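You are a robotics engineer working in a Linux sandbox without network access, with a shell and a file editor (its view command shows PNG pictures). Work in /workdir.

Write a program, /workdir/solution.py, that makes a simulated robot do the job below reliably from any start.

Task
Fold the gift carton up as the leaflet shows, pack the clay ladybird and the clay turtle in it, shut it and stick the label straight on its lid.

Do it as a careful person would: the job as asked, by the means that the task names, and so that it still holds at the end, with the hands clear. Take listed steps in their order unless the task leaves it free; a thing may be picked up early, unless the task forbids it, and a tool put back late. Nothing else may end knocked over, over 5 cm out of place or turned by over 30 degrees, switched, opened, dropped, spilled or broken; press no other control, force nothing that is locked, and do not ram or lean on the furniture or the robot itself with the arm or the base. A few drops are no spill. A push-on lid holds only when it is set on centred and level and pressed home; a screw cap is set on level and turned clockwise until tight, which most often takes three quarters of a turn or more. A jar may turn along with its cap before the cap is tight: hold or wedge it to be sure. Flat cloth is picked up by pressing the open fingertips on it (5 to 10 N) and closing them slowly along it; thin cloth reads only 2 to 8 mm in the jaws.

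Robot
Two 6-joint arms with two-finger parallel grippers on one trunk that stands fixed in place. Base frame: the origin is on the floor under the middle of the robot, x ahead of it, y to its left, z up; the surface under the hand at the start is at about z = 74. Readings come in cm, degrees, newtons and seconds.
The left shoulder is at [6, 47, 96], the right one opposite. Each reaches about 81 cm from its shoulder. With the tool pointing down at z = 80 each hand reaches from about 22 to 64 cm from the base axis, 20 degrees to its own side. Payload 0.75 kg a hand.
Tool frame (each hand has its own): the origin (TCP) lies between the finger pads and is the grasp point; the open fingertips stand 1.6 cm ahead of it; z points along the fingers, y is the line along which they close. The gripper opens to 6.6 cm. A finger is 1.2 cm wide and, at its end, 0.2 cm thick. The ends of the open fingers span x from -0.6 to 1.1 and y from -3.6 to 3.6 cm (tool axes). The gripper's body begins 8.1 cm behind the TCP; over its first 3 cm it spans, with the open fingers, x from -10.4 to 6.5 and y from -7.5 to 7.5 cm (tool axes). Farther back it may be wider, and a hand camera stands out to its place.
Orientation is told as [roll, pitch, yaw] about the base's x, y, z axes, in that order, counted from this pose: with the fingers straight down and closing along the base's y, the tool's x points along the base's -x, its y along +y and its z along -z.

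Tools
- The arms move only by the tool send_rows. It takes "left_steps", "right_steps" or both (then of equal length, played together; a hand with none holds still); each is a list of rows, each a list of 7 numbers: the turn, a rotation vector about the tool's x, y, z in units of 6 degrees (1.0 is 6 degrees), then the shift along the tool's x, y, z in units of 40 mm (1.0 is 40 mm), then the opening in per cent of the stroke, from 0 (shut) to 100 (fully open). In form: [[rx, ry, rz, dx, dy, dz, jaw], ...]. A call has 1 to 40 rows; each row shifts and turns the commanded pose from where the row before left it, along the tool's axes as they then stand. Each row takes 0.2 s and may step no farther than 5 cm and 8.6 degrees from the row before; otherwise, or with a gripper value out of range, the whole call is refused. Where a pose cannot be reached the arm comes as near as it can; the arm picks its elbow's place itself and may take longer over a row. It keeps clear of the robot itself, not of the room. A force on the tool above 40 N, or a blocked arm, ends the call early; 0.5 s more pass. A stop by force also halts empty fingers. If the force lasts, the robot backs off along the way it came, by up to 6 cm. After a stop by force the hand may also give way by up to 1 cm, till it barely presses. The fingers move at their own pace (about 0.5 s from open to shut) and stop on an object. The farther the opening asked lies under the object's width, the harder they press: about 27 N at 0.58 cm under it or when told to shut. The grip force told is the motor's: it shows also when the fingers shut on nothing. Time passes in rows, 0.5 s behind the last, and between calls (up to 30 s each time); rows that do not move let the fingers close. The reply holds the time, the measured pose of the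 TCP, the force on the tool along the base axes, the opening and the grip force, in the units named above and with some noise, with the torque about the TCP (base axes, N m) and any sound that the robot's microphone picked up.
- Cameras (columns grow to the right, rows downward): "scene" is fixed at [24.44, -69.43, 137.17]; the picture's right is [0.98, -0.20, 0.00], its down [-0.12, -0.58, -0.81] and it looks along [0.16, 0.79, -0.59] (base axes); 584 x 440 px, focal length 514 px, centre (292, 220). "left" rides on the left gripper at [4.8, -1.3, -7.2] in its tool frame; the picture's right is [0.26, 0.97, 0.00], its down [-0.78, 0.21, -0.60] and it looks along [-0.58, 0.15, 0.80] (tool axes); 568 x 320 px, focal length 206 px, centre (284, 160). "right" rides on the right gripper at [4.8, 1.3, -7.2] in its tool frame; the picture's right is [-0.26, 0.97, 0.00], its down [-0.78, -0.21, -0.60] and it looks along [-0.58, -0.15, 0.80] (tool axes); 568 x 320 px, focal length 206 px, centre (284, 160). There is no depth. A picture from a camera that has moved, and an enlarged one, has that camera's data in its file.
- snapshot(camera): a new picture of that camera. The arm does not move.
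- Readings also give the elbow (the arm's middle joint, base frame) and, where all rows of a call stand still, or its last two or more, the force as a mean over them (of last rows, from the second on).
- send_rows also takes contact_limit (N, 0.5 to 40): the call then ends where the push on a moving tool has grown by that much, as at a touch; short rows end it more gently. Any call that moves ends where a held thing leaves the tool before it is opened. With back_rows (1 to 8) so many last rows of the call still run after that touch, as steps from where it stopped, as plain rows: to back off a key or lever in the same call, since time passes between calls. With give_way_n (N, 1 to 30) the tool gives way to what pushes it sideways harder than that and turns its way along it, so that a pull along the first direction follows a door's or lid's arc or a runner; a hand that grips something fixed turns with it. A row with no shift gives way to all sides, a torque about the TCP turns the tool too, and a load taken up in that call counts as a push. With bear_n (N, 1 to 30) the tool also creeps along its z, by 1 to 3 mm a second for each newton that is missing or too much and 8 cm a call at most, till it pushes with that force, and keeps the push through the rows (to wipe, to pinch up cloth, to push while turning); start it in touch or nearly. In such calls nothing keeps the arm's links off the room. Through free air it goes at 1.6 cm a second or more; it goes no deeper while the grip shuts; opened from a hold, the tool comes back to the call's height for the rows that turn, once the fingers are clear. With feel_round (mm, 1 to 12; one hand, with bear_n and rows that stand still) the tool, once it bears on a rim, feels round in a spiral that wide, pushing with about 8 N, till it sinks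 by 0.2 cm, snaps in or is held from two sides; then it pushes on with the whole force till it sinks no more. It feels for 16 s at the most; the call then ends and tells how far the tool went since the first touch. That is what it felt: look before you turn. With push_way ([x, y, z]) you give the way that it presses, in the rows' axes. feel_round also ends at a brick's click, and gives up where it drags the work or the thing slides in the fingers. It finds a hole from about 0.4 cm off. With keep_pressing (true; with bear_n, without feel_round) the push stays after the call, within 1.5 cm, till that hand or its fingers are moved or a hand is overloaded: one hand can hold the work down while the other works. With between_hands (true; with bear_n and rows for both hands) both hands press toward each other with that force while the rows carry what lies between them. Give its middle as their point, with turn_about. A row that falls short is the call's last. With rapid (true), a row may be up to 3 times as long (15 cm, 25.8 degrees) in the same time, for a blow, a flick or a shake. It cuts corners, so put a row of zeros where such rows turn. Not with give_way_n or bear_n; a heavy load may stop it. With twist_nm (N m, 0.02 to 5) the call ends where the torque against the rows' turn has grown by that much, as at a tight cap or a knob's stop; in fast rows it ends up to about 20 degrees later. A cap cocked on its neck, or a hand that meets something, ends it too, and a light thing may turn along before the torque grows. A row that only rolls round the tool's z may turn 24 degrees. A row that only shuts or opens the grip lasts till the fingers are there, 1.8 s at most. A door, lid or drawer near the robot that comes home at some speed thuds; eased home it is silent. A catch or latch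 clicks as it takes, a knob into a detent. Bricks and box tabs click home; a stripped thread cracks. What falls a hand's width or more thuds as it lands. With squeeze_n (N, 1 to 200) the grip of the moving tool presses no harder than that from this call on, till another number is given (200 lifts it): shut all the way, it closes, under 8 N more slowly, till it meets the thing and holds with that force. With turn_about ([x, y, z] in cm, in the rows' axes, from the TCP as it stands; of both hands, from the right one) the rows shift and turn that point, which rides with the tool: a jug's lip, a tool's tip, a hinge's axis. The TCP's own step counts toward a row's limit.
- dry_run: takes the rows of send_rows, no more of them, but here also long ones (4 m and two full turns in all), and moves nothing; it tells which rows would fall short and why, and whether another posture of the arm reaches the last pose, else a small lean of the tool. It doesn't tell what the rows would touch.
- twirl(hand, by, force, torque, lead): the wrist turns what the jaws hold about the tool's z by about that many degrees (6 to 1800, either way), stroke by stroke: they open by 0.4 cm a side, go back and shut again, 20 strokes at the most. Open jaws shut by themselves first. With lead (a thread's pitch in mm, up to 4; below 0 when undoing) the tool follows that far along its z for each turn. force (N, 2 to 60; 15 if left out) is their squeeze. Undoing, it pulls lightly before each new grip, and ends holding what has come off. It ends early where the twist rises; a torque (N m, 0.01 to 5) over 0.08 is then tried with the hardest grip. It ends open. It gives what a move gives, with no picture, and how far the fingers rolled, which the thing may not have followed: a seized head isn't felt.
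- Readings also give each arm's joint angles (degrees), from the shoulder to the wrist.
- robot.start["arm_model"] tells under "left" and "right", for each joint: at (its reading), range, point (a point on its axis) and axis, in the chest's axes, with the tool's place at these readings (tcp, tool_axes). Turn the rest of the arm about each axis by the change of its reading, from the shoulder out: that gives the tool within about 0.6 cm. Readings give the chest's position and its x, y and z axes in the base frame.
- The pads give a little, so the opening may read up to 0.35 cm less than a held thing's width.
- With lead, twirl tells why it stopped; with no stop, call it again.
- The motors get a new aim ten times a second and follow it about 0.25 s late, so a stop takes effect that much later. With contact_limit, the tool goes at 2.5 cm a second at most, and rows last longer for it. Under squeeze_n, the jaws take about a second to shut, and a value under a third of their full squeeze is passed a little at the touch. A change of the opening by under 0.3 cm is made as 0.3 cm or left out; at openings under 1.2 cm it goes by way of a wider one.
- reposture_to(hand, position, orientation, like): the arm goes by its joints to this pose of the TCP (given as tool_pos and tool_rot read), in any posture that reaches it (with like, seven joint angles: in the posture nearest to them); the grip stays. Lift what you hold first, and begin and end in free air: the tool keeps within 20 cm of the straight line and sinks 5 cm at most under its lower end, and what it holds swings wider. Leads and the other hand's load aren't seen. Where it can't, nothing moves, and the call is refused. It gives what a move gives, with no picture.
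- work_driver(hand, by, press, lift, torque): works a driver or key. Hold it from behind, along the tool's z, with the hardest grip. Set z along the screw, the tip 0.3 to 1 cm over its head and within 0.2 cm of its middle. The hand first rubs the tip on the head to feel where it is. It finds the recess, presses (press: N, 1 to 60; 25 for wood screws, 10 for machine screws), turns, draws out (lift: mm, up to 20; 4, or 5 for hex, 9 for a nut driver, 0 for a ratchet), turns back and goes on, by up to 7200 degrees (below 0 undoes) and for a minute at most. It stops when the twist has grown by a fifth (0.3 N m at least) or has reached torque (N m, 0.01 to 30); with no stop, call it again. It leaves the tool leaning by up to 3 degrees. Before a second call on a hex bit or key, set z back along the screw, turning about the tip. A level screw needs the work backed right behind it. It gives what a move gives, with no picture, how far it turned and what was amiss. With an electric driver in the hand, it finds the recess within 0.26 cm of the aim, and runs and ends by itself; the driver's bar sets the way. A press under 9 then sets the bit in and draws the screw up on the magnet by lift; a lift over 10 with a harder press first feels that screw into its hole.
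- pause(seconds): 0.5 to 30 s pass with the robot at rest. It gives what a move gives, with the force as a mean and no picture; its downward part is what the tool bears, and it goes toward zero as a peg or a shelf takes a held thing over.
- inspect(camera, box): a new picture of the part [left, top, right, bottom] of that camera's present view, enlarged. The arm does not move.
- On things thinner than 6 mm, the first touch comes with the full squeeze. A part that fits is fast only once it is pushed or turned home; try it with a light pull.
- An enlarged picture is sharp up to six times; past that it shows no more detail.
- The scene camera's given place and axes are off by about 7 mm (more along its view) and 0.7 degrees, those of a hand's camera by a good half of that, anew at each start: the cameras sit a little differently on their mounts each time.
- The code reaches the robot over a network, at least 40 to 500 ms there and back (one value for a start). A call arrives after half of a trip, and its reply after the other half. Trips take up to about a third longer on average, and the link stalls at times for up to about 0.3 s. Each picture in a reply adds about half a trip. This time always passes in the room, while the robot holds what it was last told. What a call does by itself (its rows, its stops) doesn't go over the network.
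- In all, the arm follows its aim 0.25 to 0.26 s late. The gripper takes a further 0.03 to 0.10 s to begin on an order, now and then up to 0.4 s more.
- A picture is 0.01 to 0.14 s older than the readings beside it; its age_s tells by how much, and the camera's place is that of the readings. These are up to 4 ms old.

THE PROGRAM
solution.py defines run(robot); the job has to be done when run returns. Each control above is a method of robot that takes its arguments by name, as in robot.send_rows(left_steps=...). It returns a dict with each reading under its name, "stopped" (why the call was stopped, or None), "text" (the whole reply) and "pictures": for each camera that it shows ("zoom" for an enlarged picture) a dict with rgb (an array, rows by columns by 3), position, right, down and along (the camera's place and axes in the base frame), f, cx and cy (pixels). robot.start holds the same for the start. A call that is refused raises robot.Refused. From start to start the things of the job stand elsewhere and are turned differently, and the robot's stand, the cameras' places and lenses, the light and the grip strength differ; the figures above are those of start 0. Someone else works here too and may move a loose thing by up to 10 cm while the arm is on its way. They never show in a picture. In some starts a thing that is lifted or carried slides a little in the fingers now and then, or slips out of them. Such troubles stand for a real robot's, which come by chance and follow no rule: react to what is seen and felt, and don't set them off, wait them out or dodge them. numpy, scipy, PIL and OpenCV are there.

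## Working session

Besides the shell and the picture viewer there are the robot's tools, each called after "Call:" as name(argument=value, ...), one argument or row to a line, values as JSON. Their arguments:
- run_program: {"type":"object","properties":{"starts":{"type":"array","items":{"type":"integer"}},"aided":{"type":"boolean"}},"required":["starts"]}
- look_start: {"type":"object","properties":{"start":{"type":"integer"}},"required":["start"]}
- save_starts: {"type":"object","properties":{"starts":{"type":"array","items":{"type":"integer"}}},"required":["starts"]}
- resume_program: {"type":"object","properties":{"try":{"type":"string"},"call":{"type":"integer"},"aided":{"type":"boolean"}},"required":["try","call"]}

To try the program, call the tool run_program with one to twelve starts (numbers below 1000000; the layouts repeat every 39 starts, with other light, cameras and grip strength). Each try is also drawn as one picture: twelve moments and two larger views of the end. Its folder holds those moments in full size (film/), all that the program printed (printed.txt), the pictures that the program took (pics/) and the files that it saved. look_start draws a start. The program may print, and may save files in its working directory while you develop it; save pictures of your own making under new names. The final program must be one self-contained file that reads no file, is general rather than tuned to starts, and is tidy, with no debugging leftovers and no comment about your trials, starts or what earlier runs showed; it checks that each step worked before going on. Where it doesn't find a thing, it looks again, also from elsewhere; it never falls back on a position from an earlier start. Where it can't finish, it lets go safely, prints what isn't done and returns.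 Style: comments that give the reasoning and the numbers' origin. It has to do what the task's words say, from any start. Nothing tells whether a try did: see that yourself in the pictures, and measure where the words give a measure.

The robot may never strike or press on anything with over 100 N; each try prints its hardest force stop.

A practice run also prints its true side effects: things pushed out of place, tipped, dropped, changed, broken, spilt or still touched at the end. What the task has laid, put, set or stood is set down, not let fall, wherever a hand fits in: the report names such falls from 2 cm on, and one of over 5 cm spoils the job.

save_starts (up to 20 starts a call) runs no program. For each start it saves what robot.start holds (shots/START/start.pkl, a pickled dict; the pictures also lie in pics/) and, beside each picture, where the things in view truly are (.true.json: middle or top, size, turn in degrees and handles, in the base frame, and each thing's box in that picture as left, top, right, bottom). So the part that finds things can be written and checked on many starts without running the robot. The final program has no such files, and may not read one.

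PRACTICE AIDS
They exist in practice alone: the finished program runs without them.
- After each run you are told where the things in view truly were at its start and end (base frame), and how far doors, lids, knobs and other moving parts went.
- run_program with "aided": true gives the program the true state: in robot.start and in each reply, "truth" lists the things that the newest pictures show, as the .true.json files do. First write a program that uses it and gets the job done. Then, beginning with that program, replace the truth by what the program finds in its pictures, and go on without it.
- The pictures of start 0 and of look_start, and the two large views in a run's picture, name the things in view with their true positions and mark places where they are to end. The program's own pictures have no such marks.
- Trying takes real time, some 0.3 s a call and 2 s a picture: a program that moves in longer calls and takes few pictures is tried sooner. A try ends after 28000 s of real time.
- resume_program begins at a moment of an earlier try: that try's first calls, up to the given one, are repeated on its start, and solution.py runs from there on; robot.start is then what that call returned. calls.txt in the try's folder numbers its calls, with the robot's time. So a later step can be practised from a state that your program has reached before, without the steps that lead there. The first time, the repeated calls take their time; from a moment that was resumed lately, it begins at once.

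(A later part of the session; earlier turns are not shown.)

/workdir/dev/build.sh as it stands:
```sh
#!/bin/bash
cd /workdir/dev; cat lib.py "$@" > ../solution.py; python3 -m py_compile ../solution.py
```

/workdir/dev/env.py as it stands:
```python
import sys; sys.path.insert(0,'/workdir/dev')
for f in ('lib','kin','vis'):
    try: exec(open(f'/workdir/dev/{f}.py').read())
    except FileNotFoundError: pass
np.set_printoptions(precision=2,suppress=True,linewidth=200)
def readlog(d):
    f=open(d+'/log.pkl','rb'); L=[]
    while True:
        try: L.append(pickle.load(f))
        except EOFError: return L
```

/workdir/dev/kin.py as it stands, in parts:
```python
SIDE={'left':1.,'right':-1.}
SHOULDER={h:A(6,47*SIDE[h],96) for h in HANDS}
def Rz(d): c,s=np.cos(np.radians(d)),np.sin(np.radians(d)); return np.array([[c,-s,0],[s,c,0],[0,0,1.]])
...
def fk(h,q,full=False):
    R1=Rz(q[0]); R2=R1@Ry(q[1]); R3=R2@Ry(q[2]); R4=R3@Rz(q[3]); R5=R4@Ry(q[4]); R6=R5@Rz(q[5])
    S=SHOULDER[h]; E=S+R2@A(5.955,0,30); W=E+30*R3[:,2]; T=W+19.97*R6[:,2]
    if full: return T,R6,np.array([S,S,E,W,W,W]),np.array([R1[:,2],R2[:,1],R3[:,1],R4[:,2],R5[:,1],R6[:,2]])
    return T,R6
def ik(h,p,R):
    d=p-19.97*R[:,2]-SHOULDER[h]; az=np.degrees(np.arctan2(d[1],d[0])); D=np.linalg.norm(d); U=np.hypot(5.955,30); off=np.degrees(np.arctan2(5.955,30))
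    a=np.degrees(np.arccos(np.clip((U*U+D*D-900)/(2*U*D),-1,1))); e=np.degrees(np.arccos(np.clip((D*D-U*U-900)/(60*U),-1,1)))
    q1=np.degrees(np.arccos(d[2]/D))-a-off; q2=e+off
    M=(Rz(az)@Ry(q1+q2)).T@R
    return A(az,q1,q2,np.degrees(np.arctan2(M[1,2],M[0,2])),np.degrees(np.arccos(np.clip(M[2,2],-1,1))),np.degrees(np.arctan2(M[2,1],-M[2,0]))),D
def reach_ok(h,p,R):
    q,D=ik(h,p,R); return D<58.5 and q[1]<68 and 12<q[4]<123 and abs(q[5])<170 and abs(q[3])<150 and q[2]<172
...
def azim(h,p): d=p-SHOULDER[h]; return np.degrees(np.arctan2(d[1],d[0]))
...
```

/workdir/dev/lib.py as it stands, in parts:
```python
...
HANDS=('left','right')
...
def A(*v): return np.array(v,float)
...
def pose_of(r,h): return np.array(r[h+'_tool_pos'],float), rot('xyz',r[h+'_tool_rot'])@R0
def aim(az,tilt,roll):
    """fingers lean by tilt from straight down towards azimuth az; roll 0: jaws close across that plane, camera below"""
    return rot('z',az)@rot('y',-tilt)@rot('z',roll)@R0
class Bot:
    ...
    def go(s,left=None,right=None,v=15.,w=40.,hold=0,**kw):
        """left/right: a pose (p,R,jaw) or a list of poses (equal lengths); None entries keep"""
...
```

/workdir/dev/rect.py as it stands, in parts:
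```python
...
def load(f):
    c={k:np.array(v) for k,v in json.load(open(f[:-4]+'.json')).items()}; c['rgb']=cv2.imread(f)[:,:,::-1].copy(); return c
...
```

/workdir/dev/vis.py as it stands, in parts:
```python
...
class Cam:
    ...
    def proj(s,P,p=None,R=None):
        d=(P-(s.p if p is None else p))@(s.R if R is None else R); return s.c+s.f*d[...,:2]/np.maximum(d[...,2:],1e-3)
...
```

View /workdir/dev/v.png

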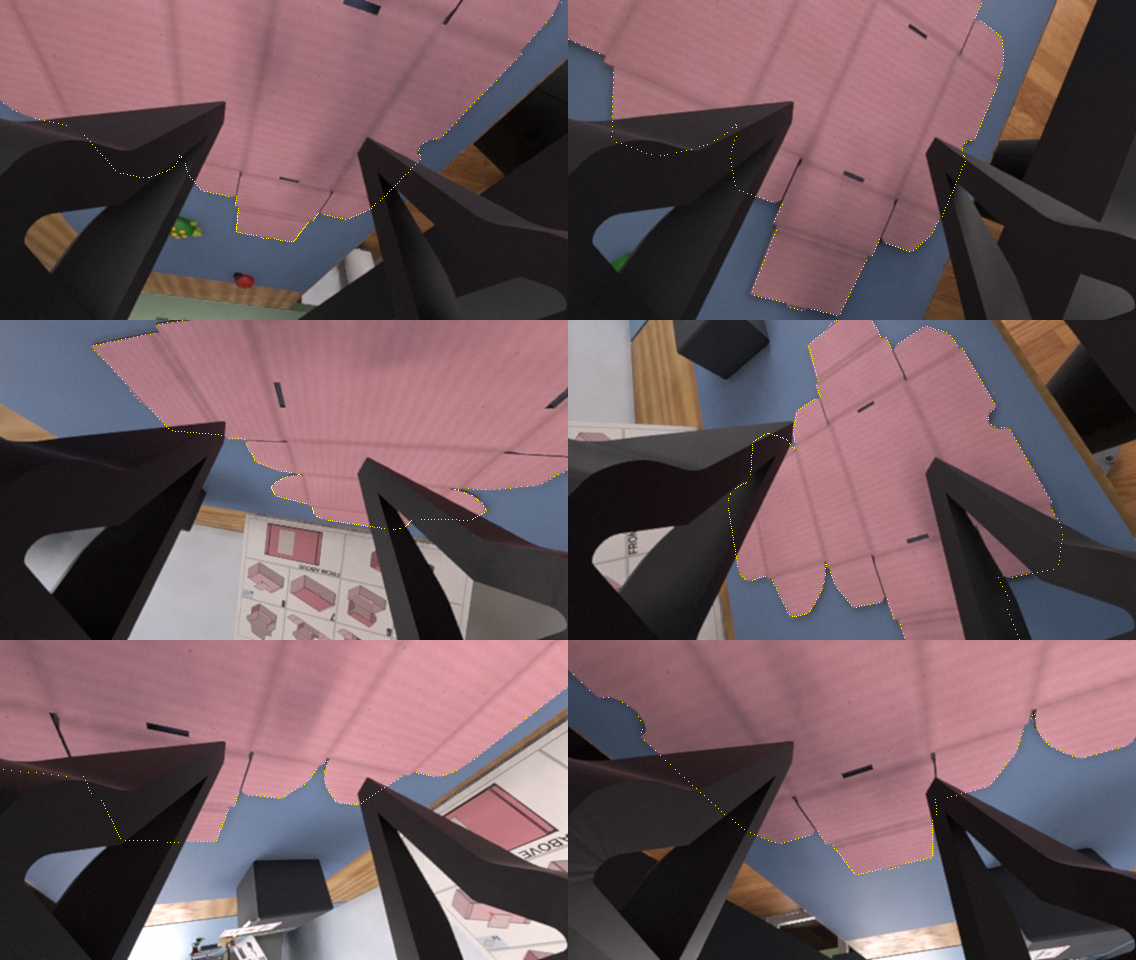

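```bash
cd /workdir/dev; cat > a2.py <<'E'
from env import *
D=pickle.load(open('fit1.pkl','rb'))
def grav(h,q):
    T,R,pts,ax=fk(h,q,True); S,E,W=pts[0],pts[2],pts[3]
    ms=[(0.8,S+.7*(E-S),1),(0.75,E+.55*(W-E),2),(0.75,W+R@A(-1.5,0,9),5)]
    return np.array([sum(ax[j]@np.cross(c-pts[j],A(0,0,-m*.0981)) for m,c,k in ms if j<=k) for j in range(6)])
obs=[]
for h,r,cam,Pg,e,n,p,R,cmd in D:
    tp,tR=pose_of(r,h); q=ik(h,tp,tR)[0]; obs.append((h,q,tR.T@(cam.p-tp),tR.T@cam.R))
mp=np.mean([o[2] for o in obs],0); mR=Rot.from_matrix([o[3] for o in obs]).mean().as_matrix(); print(mp,np.std([o[2] for o in obs],0))
Q=[];G=[];TAU=[]
for h,r,cam,*_,cmd in D:
    tR=cam.R@mR.T; q=ik(h,cam.p-tR@mp,tR)[0]; Q.append(q); G.append(grav(h,q))
    T,R,pts,ax=fk(h,q,True); F=A(*r[h+'_mean force']); M=A(*r[h+'_moment'])
    tau=np.array([a@(np.cross((T-p)/100,F)+M) for a,p in zip(ax,pts)]); TAU.append(tau)
    if len(sys.argv)>1: print(G[-1],tau,q-ik(h,cmd[0],cmd[1])[0])
def model(x,i):
    q=Q[i]+x[:6]+x[12:18]*G[i]+x[18:24]*np.tanh(G[i]/.05)+x[30:36]*np.tanh(TAU[i]/.3)
    T,R=fk('left',q); B=Rot.from_rotvec(x[27:30],degrees=True).as_matrix(); S=SHOULDER['left']; T=S+B@(T-S)+x[24:27]; R=B@R
    return T+R@(mp+x[6:9]),R@Rot.from_rotvec(x[9:12],degrees=True).as_matrix()@mR
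for name,idx in (('off+mount',np.r_[:12]),('+flex',np.r_[:18]),('+lash',np.r_[:12,18:24]),('+shift',np.r_[:12,24:27]),('+base',np.r_[:12,24:30]),('+flex+lash',np.r_[:24]),('+flex+shift',np.r_[:18,24:27]),('+lash+shift',np.r_[:12,18:27]),('+flex+lash+shift',np.r_[:27]),('all',np.r_[:36])):
    def full(y): x=np.zeros(36); x[idx]=y; return x
    def res(y):
        x=full(y); return np.concatenate([((d[2].proj(d[3],*model(x,i))-d[4])*d[5]).sum(1) for i,d in enumerate(D)]+[y*.5])
    s=least_squares(res,np.zeros(len(idx)),loss='soft_l1',f_scale=.5); x=full(s.x)
    print(name,'med %.3f'%np.median(abs(s.fun)),'cost %.0f'%s.cost); print(x.reshape(6,6)[[k for k in range(6) if x.reshape(6,6)[k].any()]])
E
python3 a2.py 1
```

```text
[ 4.85 -1.28 -7.34] [0.03 0.03 0.01]
[ 0.    8.81  3.21 -0.09 -0.15 -0.  ] [0.25 2.16 4.74 0.09 3.67 0.03] [ 0.25 -0.11 -0.01  0.52  0.19  0.43]
[ 0.    6.73  2.44  0.27 -0.29  0.08] [ 1.16  1.94 -2.06 -0.35 -1.31  0.06] [-0.12  1.17 -0.79  1.16  0.23 -1.  ]
[ 0.    7.92  3.28 -0.21  0.13 -0.04] [ 0.46  0.96  3.75 -0.32  2.29 -0.08] [ 0.18 -0.16  0.22  0.17  0.17 -0.3 ]
[0.   6.28 2.81 0.18 0.01 0.01] [ 0.92  1.07 -2.75 -0.28 -1.59  0.06] [-0.02  1.06 -0.54  0.72  0.23 -0.61]
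[ 0.    5.86  3.01 -0.06  0.2  -0.03] [ 0.19  0.66 -2.95 -0.14 -2.13 -0.08] [ 0.13  1.09 -0.37  0.41 -0.09 -0.43]
[ 0.    7.3   3.18  0.12  0.18 -0.04] [-0.88 -0.18  2.69  0.38  1.76  0.09] [-0.06 -0.3   0.21  1.32  0.31 -0.9 ]
[ 0.    7.6   3.15 -0.19  0.24 -0.01] [-0.12 -2.16 -1.9   0.09 -0.49 -0.09] [ 0.12 -0.29 -0.52  0.37  0.32 -0.33]
[ 0.    8.74  3.31 -0.09  0.05  0.  ] [0.09 1.56 4.32 0.07 3.11 0.  ] [ 0.05 -0.27  0.48  0.51 -0.11 -0.15]
[ 0.    5.6   3.02 -0.17  0.19  0.04] [-0.64  0.85 -2.67  0.19 -1.36 -0.07] [-0.08  1.03 -0.64  0.17  0.54  0.11]
[ 0.    5.86  2.84  0.17 -0.12 -0.06] [ 0.12 -2.09 -1.91 -0.31  0.26  0.08] [-0.1  -0.45 -0.45  0.48 -0.04 -0.18]
[ 0.    8.53  3.45 -0.01  0.15 -0.  ] [ 0.18  1.7   4.67 -0.02  3.22 -0.04] [ 0.21 -0.06 -0.08  0.06  0.24  0.02]
[ 0.    8.32  3.25 -0.04  0.03  0.01] [-0.19 -1.13 -3.22 -0.04 -2.35 -0.02] [ 0.05  0.77 -0.7   0.22  0.18 -0.1 ]
[ 0.    8.7   3.44 -0.02  0.28  0.02] [ 0.45  0.62  3.11 -0.06  2.39 -0.04] [ 0.18 -0.01 -0.17  0.45  0.63 -0.19]
[ 0.    8.71  3.26  0.22 -0.12 -0.04] [-0.57  1.78  4.47  0.4   3.46 -0.02] [ 0.19  0.26 -0.65  0.38  0.41 -0.31]
[ 0.    7.03  2.8  -0.02  0.23  0.04] [-0.52  1.14 -3.07  0.08 -1.81 -0.06] [ 0.28  1.08 -0.29  0.8   0.34 -0.07]
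[0.   8.78 3.33 0.12 0.11 0.01] [-0.16  1.33  4.02  0.11  2.86  0.03] [ 0.02 -0.18  0.28  0.69  0.15 -0.1 ]
[0.   6.89 3.   0.11 0.06 0.01] [-0.01  0.11 -3.73 -0.   -2.43  0.01] [-0.12  1.08 -0.19  0.52  0.03 -0.2 ]
[0.   7.99 3.29 0.12 0.24 0.04] [-0.09  0.64  3.53  0.06  2.19 -0.  ] [ 0.04 -0.29  0.39  0.86  0.37 -0.64]
[ 0.    8.57  3.13  0.02 -0.22 -0.03] [ 0.55  1.66  4.49 -0.17  3.4  -0.  ] [ 0.14 -0.28  0.26  0.41  0.22 -0.23]
[ 0.    8.28  3.11  0.09 -0.09 -0.01] [ 0.12 -0.59 -4.95  0.13 -3.85  0.01] [ 0.09  1.56 -0.73  0.69  0.51 -0.3 ]
[ 0.    6.4   2.76 -0.08  0.07 -0.01] [-0.42  0.73 -3.21  0.14 -1.87 -0.07] [ 0.33  0.97 -0.16  0.28 -0.07  0.11]
[ 0.    8.09  3.16  0.1  -0.18 -0.  ] [-0.06  1.29  4.02  0.2   2.79  0.02] [-0.07 -0.08  0.04  0.7   0.16 -0.02]
off+mount med 0.456 cost 500
[[-0.32 -0.05  0.34  1.   -0.75  0.26]
 [-0.26 -0.49  0.55 -0.18  0.08  0.31]]
+flex med 0.409 cost 476
[[-0.35  0.05  0.19  1.05 -0.74  0.24]
 [-0.27 -0.47  0.57 -0.12  0.07  0.29]
 [-0.   -0.02  0.05  0.07  0.28 -0.81]]
+lash med 0.432 cost 492
[[-0.33 -0.04  0.18  1.02 -0.75  0.25]
 [-0.26 -0.48  0.56 -0.15  0.08  0.3 ]
 [-0.   -0.04  0.18  0.    0.03 -0.02]]
+shift med 0.377 cost 427
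[[-0.04 -0.15  0.34  1.07 -0.61  0.35]
 [-0.24 -0.49  0.41 -0.18  0.07  0.41]
 [-0.22 -0.22 -0.22  0.    0.    0.  ]]
+base med 0.270 cost 292
[[-0.11  0.23  0.25  0.91 -0.65  0.28]
 [-0.27 -0.49  0.38 -0.14  0.14  0.33]
 [-0.23 -0.14 -0.24 -0.03 -0.51 -0.11]]
+flex+lash med 0.419 cost 473
[[-0.35  0.01  0.11  1.04 -0.74  0.24]
 [-0.27 -0.47  0.57 -0.13  0.07  0.29]
 [ 0.   -0.01  0.05  0.08  0.51 -1.81]
 [-0.    0.01  0.11 -0.   -0.04  0.05]]
+flex+shift med 0.356 cost 415
[[-0.06 -0.32  0.33  1.09 -0.63  0.35]
 [-0.25 -0.48  0.42 -0.15  0.07  0.4 ]
 [-0.    0.01  0.03 -0.07  0.15 -1.17]
 [-0.21 -0.23 -0.27  0.    0.    0.  ]]
+lash+shift med 0.367 cost 419
[[-0.04 -0.07  0.15  1.09 -0.61  0.35]
 [-0.24 -0.48  0.4  -0.15  0.07  0.4 ]
 [ 0.   -0.07  0.15 -0.02  0.02 -0.07]
 [-0.24 -0.21 -0.25  0.    0.    0.  ]]
+flex+lash+shift med 0.359 cost 413
[[-0.05 -0.17  0.17  1.09 -0.63  0.36]
 [-0.25 -0.47  0.42 -0.15  0.07  0.41]
 [ 0.    0.01  0.03  0.12  0.24 -5.13]
 [ 0.   -0.17  0.17 -0.03 -0.02  0.26]
 [-0.21 -0.23 -0.28  0.    0.    0.  ]]
all med 0.250 cost 262
[[-0.14  0.38 -0.04  0.93 -0.72  0.24]
 [-0.28 -0.49  0.44 -0.12  0.13  0.29]
 [ 0.   -0.03  0.09  0.38  0.44 -0.51]
 [-0.    0.38 -0.04  0.01 -0.06 -0.02]
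 [-0.2  -0.08 -0.13 -0.24 -0.67 -0.14]
 [-0.02 -0.    0.02 -0.05 -0.02 -0.03]]
```

```bash
cd /workdir
cat > dev/e3.py <<'E'
def run(robot):
    b=Bot(robot); rng=np.random.default_rng(2)
    q={h:ik(h,*b.cmd[h][:2])[0] for h in HANDS}; rec=[]
    def to(g,n,hold=1):
        r=b.go(**{h:[(*fk(h,q[h]+(g[h]-q[h])*k/n),100) for k in range(1,n+1)] for h in HANDS},v=24,w=42,hold=hold)
        rec.append((dict(q),dict(g),r,n)); q.update(g)
    for i in range(12):
        g={}
        for h in HANDS:
            while True:
                p=A(rng.uniform(30,50),rng.uniform(15,25)*SIDE[h],rng.uniform(86,90))
                R=aim(azim(h,p)+rng.uniform(-30,30),rng.uniform(0,35),0); R=R@Rz(rng.uniform(-60,60)-ik(h,p,R)[0][5])
                if reach_ok(h,p,R) and ik(h,p,R)[0][4]>30: break
            g[h]=ik(h,p,R)[0]
        to(g,14)
        for k in range(2): to({h:q[h]+rng.choice([-1,1],6)*rng.uniform(1.5,3,6) for h in HANDS},4)
        if i%4==0: to(dict(q),1); to(dict(q),20)
    pickle.dump((robot.start,rec),open('rec.pkl','wb'))
E
dev/build.sh kin.py e3.py
cat > dev/a3.py <<'E'
from env import *
for d in sys.argv[1:]:
  st,rec=pickle.load(open(d+'/rec.pkl','rb'))
  for h in HANDS:
    p0,R0s=pose_of(st,h)
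    mv=[(g[h],np.sign(g[h]-q[h]),ik(h,*pose_of(r,h))[0],(g[h]-q[h])/n) for q,g,r,n in rec if abs(g[h]-q[h]).min()>1.4]
    def res(x):
        B=Rot.from_rotvec(x[3:6],degrees=True).as_matrix(); o=[]
        for g,s,m,v in mv:
            p,R=fk(h,g); o.append(m-(ik(h,p0+B@(p-p0)+x[:3],B@R)[0]-s*x[6:12]-v*x[12:]))
        return np.ravel(o)
    s=least_squares(res,np.zeros(18)); print(h,st[h+'_tool_rot'],s.x.reshape(3,6).round(2).tolist(),'rms',s.fun.reshape(-1,6).std(0))
    for i,(q,g,r,n) in enumerate(rec):
        if n==20: print('   creep',*[ik(h,*pose_of(rec[k][2],h))[0]-g[h] for k in (i-2,i-1,i)])
E
```

```text
(no output)
```

Call:
run_program(
  starts=[3,22],
)

```text
start 3: the program ran to its end; ended at 108 s after 42 calls; force stops 0; side effects: none; picture: runs/007_start3/film.png
truly, at the start (base frame, cm): gift carton middle [33.5, 0.1, 74.7], turned -90.0 degrees; clay ladybird middle [50.1, 21.9, 75.5], turned -81.0 degrees; gift carton inside top [33.9, 0.1, 74.9], turned -90.0 degrees; clay turtle middle [49.0, 34.8, 75.5], turned -90.0 degrees; label middle [43.9, -32.0, 82.1], turned -90.0 degrees; gift carton right outer wall middle [33.4, -11.2, 74.7], turned to 0.0 degrees (shut 90.0, open 0.0); gift carton right wall top middle [33.4, -14.5, 74.7], turned to -0.0 degrees (shut 90.0, open 0.0); gift carton right inner wall middle [33.4, -17.7, 74.7], turned to -0.0 degrees (shut 90.0, open 0.0); gift carton right front ear middle [25.7, -10.0, 74.7], turned to -0.0 degrees (shut 90.0, open 0.0); gift carton right back ear middle [41.1, -10.1, 74.7], turned to 0.0 degrees (shut 90.0, open 0.0); gift carton front wall middle [25.7, 0.1, 74.7], turned to 0.0 degrees (shut 90.0, open 0.0); gift carton back wall middle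 [41.4, 0.0, 74.7], turned to -0.0 degrees (shut 90.0, open 0.0); blue craft board middle [41.0, 0.0, 74.3], turned -90.0 degrees; gift carton left inner wall middle [33.6, 17.8, 74.7], turned to -0.0 degrees (shut 90.0, open 0.0); gift carton right lid wing middle [49.0, -9.3, 74.7], turned to 0.0 degrees (shut 90.0, open 0.0); gift carton left wall top middle [33.5, 14.6, 74.7], turned to -0.0 degrees (shut 90.0, open 0.0)
truly, at the end (base frame, cm): gift carton middle [33.5, 0.1, 74.7], turned -90.0 degrees; clay ladybird middle [50.1, 21.9, 75.5], turned -81.0 degrees; gift carton inside top [33.9, 0.1, 74.9], turned -90.0 degrees; clay turtle middle [49.0, 34.8, 75.5], turned -90.0 degrees; label middle [43.9, -32.0, 82.1], turned -90.0 degrees; gift carton right inner wall middle [33.4, -17.7, 74.7], turned to -0.0 degrees (shut 90.0, open 0.0); gift carton right wall top middle [33.4, -14.5, 74.7], turned to -0.0 degrees (shut 90.0, open 0.0); gift carton right outer wall middle [33.4, -11.2, 74.7], turned to 0.0 degrees (shut 90.0, open 0.0); gift carton left inner wall middle [33.6, 17.8, 74.7], turned to -0.0 degrees (shut 90.0, open 0.0); gift carton right front ear middle [25.7, -10.0, 74.7], turned to -0.0 degrees (shut 90.0, open 0.0); gift carton left wall top middle [33.5, 14.6, 74.7], turned to -0.0 degrees (shut 90.0, open 0.0); gift carton right back ear middle [41.1, -10.1, 74.7], turned to 0.0 degrees (shut 90.0, open 0.0); gift carton left outer wall middle [33.5, 11.4, 74.7], turned to 0.0 degrees (shut 90.0, open 0.0); gift carton left front ear middle [25.8, 10.2, 74.7], turned to -0.0 degrees (shut 90.0, open 0.0); gift carton left back ear middle [41.2, 10.2, 74.7], turned to 0.0 degrees (shut 90.0, open 0.0); gift carton right lid wing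 middle [49.0, -9.3, 74.7], turned to 0.0 degrees (shut 90.0, open 0.0)
truly, parts that move: gift carton right outer wall turns from 90 (shut) to 0 (open) degrees: 0 at the start, 0 to 0 on the way, 0 at the end; gift carton right wall top turns from 90 (shut) to 0 (open) degrees: -0 at the start, -0 to -0 on the way, -0 at the end; gift carton right inner wall turns from 90 (shut) to 0 (open) degrees: -0 at the start, -0 to -0 on the way, -0 at the end; gift carton right front ear turns from 90 (shut) to 0 (open) degrees: -0 at the start, -0 to -0 on the way, -0 at the end; gift carton right back ear turns from 90 (shut) to 0 (open) degrees: 0 at the start, 0 to 0 on the way, 0 at the end; gift carton front wall turns from 90 (shut) to 0 (open) degrees: 0 at the start, 0 to 0 on the way, 0 at the end; gift carton back wall turns from 90 (shut) to 0 (open) degrees: -0 at the start, -0 to -0 on the way, -0 at the end; gift carton left inner wall turns from 90 (shut) to 0 (open) degrees: -0 at the start, -0 to -0 on the way, -0 at the end

start 22: the program ran to its end; ended at 98 s after 42 calls; force stops 0; side effects: none; picture: runs/007_start22/film.png
truly, at the start (base frame, cm): gift carton middle [29.0, 13.0, 74.7], turned -90.0 degrees; clay ladybird middle [42.7, 40.5, 75.5], turned -118.0 degrees; gift carton inside top [29.4, 13.0, 74.9], turned -90.0 degrees; clay turtle middle [41.5, 49.6, 75.5], turned 44.0 degrees; label middle [39.5, -19.0, 82.1], turned -90.0 degrees; gift carton right outer wall middle [29.0, 1.7, 74.7], turned to 0.0 degrees (shut 90.0, open 0.0); gift carton right wall top middle [29.0, -1.6, 74.7], turned to -0.0 degrees (shut 90.0, open 0.0); gift carton right inner wall middle [29.0, -4.8, 74.7], turned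 to -0.0 degrees (shut 90.0, open 0.0); gift carton right front ear middle [21.3, 2.9, 74.7], turned to -0.0 degrees (shut 90.0, open 0.0); gift carton right back ear middle [36.7, 2.9, 74.7], turned to 0.0 degrees (shut 90.0, open 0.0); gift carton front wall middle [21.2, 13.0, 74.7], turned to 0.0 degrees (shut 90.0, open 0.0); gift carton back wall middle [36.9, 13.0, 74.7], turned to -0.0 degrees (shut 90.0, open 0.0); blue craft board middle [36.5, 13.0, 74.3], turned -90.0 degrees; gift carton right lid wing middle [44.5, 3.7, 74.7], turned to 0.0 degrees (shut 90.0, open 0.0); gift carton lid middle [44.5, 13.0, 74.7], turned to -0.0 degrees (shut 90.0, open 0.0); gift carton left outer wall middle [29.0, 24.3, 74.7], turned to 0.0 degrees (shut 90.0, open 0.0)
truly, at the end (base frame, cm): gift carton middle [29.0, 13.0, 74.7], turned -90.0 degrees; clay ladybird middle [42.7, 40.5, 75.5], turned -118.0 degrees; gift carton inside top [29.4, 13.0, 74.9], turned -90.0 degrees; clay turtle middle [41.5, 49.6, 75.5], turned 44.0 degrees; label middle [39.6, -19.0, 82.1], turned -90.0 degrees; gift carton left outer wall middle [29.0, 24.3, 74.7], turned to 0.0 degrees (shut 90.0, open 0.0); gift carton left wall top middle [29.0, 27.6, 74.7], turned to -0.0 degrees (shut 90.0, open 0.0); gift carton left inner wall middle [29.0, 30.8, 74.7], turned to -0.0 degrees (shut 90.0, open 0.0); gift carton left front ear middle [21.3, 23.1, 74.7], turned to -0.0 degrees (shut 90.0, open 0.0); label feeder middle [44.1, -19.0, 78.3], turned -90.0 degrees; gift carton left back ear middle [36.7, 23.1, 74.7], turned to 0.0 degrees (shut 90.0, open 0.0); gift carton right inner wall middle [29.0, -4.8, 74.7], turned to -0.0 degrees (shut 90.0, open 0.0); gift carton front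 wall middle [21.2, 13.0, 74.7], turned to 0.0 degrees (shut 90.0, open 0.0); gift carton back wall middle [36.9, 13.0, 74.7], turned to -0.0 degrees (shut 90.0, open 0.0); blue craft board middle [36.5, 13.0, 74.3], turned -90.0 degrees; gift carton left lid wing middle [44.5, 22.3, 74.7], turned to 0.0 degrees (shut 90.0, open 0.0)
truly, parts that move: gift carton right outer wall turns from 90 (shut) to 0 (open) degrees: 0 at the start, 0 to 0 on the way, 0 at the end; gift carton right wall top turns from 90 (shut) to 0 (open) degrees: -0 at the start, -0 to -0 on the way, -0 at the end; gift carton right inner wall turns from 90 (shut) to 0 (open) degrees: -0 at the start, -0 to -0 on the way, -0 at the end; gift carton right front ear turns from 90 (shut) to 0 (open) degrees: -0 at the start, -0 to -0 on the way, -0 at the end; gift carton right back ear turns from 90 (shut) to 0 (open) degrees: 0 at the start, 0 to 0 on the way, 0 at the end; gift carton front wall turns from 90 (shut) to 0 (open) degrees: 0 at the start, 0 to 0 on the way, 0 at the end; gift carton back wall turns from 90 (shut) to 0 (open) degrees: -0 at the start, -0 to -0 on the way, -0 at the end; gift carton right lid wing turns from 90 (shut) to 0 (open) degrees: 0 at the start, 0 to 0 on the way, 0 at the end
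```

```bash
cd /workdir/dev; grep '!!' ../runs/00[78]*/log.txt | head -5; python3 a3.py $(ls -d ../runs/* | tail -2)
```

```text
left [0.1, 0.7, 0.0] [[0.05, 0.02, -0.02, 0.78, 0.21, 0.11], [0.15, 0.59, 0.2, 0.23, 0.18, 0.11], [-0.06, 0.05, 0.13, -0.12, 0.02, -0.0]] rms [0.14 0.2  0.25 0.29 0.22 0.34]
   creep [-0.22  0.73  0.61  0.86  0.07 -0.93] [-0.21  0.74  0.54  0.87  0.14 -0.94] [-0.2   0.62  0.38  0.88  0.2  -0.87]
   creep [ 0.02 -0.34  0.06  0.2   0.02  0.14] [ 0.01 -0.3   0.04  0.26  0.08  0.1 ] [ 0.06 -0.19  0.01  0.23  0.13  0.15]
   creep [-0.35 -0.27  0.45  0.95 -0.03 -0.28] [-0.36 -0.22  0.42  0.95 -0.05 -0.29] [-0.33 -0.12  0.19  0.96  0.08 -0.38]
right [-1.0, 0.5, 0.2] [[0.02, -0.03, 0.2, 0.5, 0.39, -0.14], [-0.06, 0.54, 0.37, 0.33, 0.17, 0.15], [0.32, 0.1, -0.02, -0.1, -0.06, 0.05]] rms [0.12 0.2  0.23 0.32 0.2  0.31]
   creep [ 0.11  0.68  0.43  0.57  0.08 -0.71] [ 0.08  0.64  0.41  0.68  0.06 -0.82] [ 0.12  0.56  0.26  0.53  0.   -0.62]
   creep [-0.36  0.8  -0.05  1.43 -0.41 -0.6 ] [-0.35  0.82 -0.13  1.46 -0.26 -0.63] [-0.31  0.71 -0.03  1.34 -0.25 -0.61]
   creep [-0.33 -0.55  0.98  1.4  -0.06 -1.01] [-0.34 -0.52  0.91  1.4  -0.02 -1.02] [-0.37 -0.51  0.84  1.41 -0.16 -1.04]
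left [0.6, 0.6, -0.2] [[0.06, -0.02, -0.09, 0.06, 0.12, 0.04], [0.16, 0.67, 0.36, 0.35, 0.26, 0.08], [-0.04, -0.05, 0.01, -0.21, -0.02, 0.02]] rms [0.13 0.14 0.18 0.28 0.17 0.33]
   creep [-0.03  0.78  0.34 -0.39 -0.02  0.34] [-0.08  0.76  0.28 -0.21  0.    0.15] [-0.03  0.64  0.24 -0.34 -0.01  0.28]
   creep [-0.08 -0.34 -0.4  -0.42  0.23  0.2 ] [-0.08 -0.34 -0.34 -0.42  0.17  0.2 ] [-0.06 -0.26 -0.24 -0.44  0.14  0.22]
   creep [-0.26 -0.42  0.47  0.38 -0.2  -0.07] [-0.21 -0.37  0.39  0.27 -0.14 -0.06] [-0.19 -0.25  0.2   0.27 -0.07 -0.04]
right [-0.8, 0.6, 0.3] [[0.0, -0.0, -0.06, 0.1, 0.18, -0.01], [0.22, 0.49, 0.3, 0.21, 0.15, 0.07], [-0.1, 0.31, 0.05, -0.04, 0.08, 0.01]] rms [0.1  0.17 0.14 0.26 0.17 0.24]
   creep [ 0.26  0.71  0.22 -0.21  0.44 -0.12] [ 0.23  0.68  0.21 -0.09  0.42 -0.23] [ 0.21  0.59  0.01 -0.14  0.47 -0.06]
   creep [-0.34  0.84 -0.14  0.9  -0.33 -0.31] [-0.31  0.84 -0.17  0.92 -0.21 -0.31] [-0.29  0.71 -0.03  0.91 -0.22 -0.29]
   creep [-0.09 -0.33  0.44  0.57  0.29 -0.47] [-0.1  -0.34  0.44  0.57  0.19 -0.47] [-0.13 -0.28  0.27  0.59  0.2  -0.5 ]
```

```bash
cd /workdir/dev; cat > a4.py <<'E'
from env import *
D=pickle.load(open('fit1.pkl','rb'))
im=np.percentile([d[2].rgb for d in D],75,axis=0).astype(np.uint8)
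cam=D[0][2]; tp,tR=pose_of(D[0][1],'left')
mR=Rot.from_matrix([pose_of(d[1],'left')[1].T@d[2].R for d in D]).mean().as_matrix(); print(mR.round(4).tolist())
cam.p=A(4.85-.27,-1.28-.49,-7.34+.38); cam.R=Rot.from_rotvec([-.14,.14,.33],degrees=True).as_matrix()@mR
for uv in ((224.5,101),(224.5,114),(366,137),(359,150)): print(cam.hit(uv,1.6))
T,shots=pickle.load(open('../runs/006_start14/cal.pkl','rb'))
im2=np.percentile([s[2]['rgb'] for s in shots[22:34]],75,axis=0).astype(np.uint8)
o=[]
for i in (im,im2):
    c=cv2.resize(i[80:200,170:410,::-1],None,fx=5,fy=5,interpolation=cv2.INTER_CUBIC); o.append(np.clip(c*1.4,0,255).astype(np.uint8))
cv2.imwrite('v.png',np.vstack(o))
E
python3 a4.py
```

```text
[[0.255, -0.7759, -0.577], [0.9669, 0.2046, 0.1522], [-0.0001, -0.5967, 0.8024]]
[ 0.83 -3.37  1.6 ]
[ 0.23 -3.32  1.6 ]
[0.72 3.33 1.6 ]
[-0.05  3.35  1.6 ]
```

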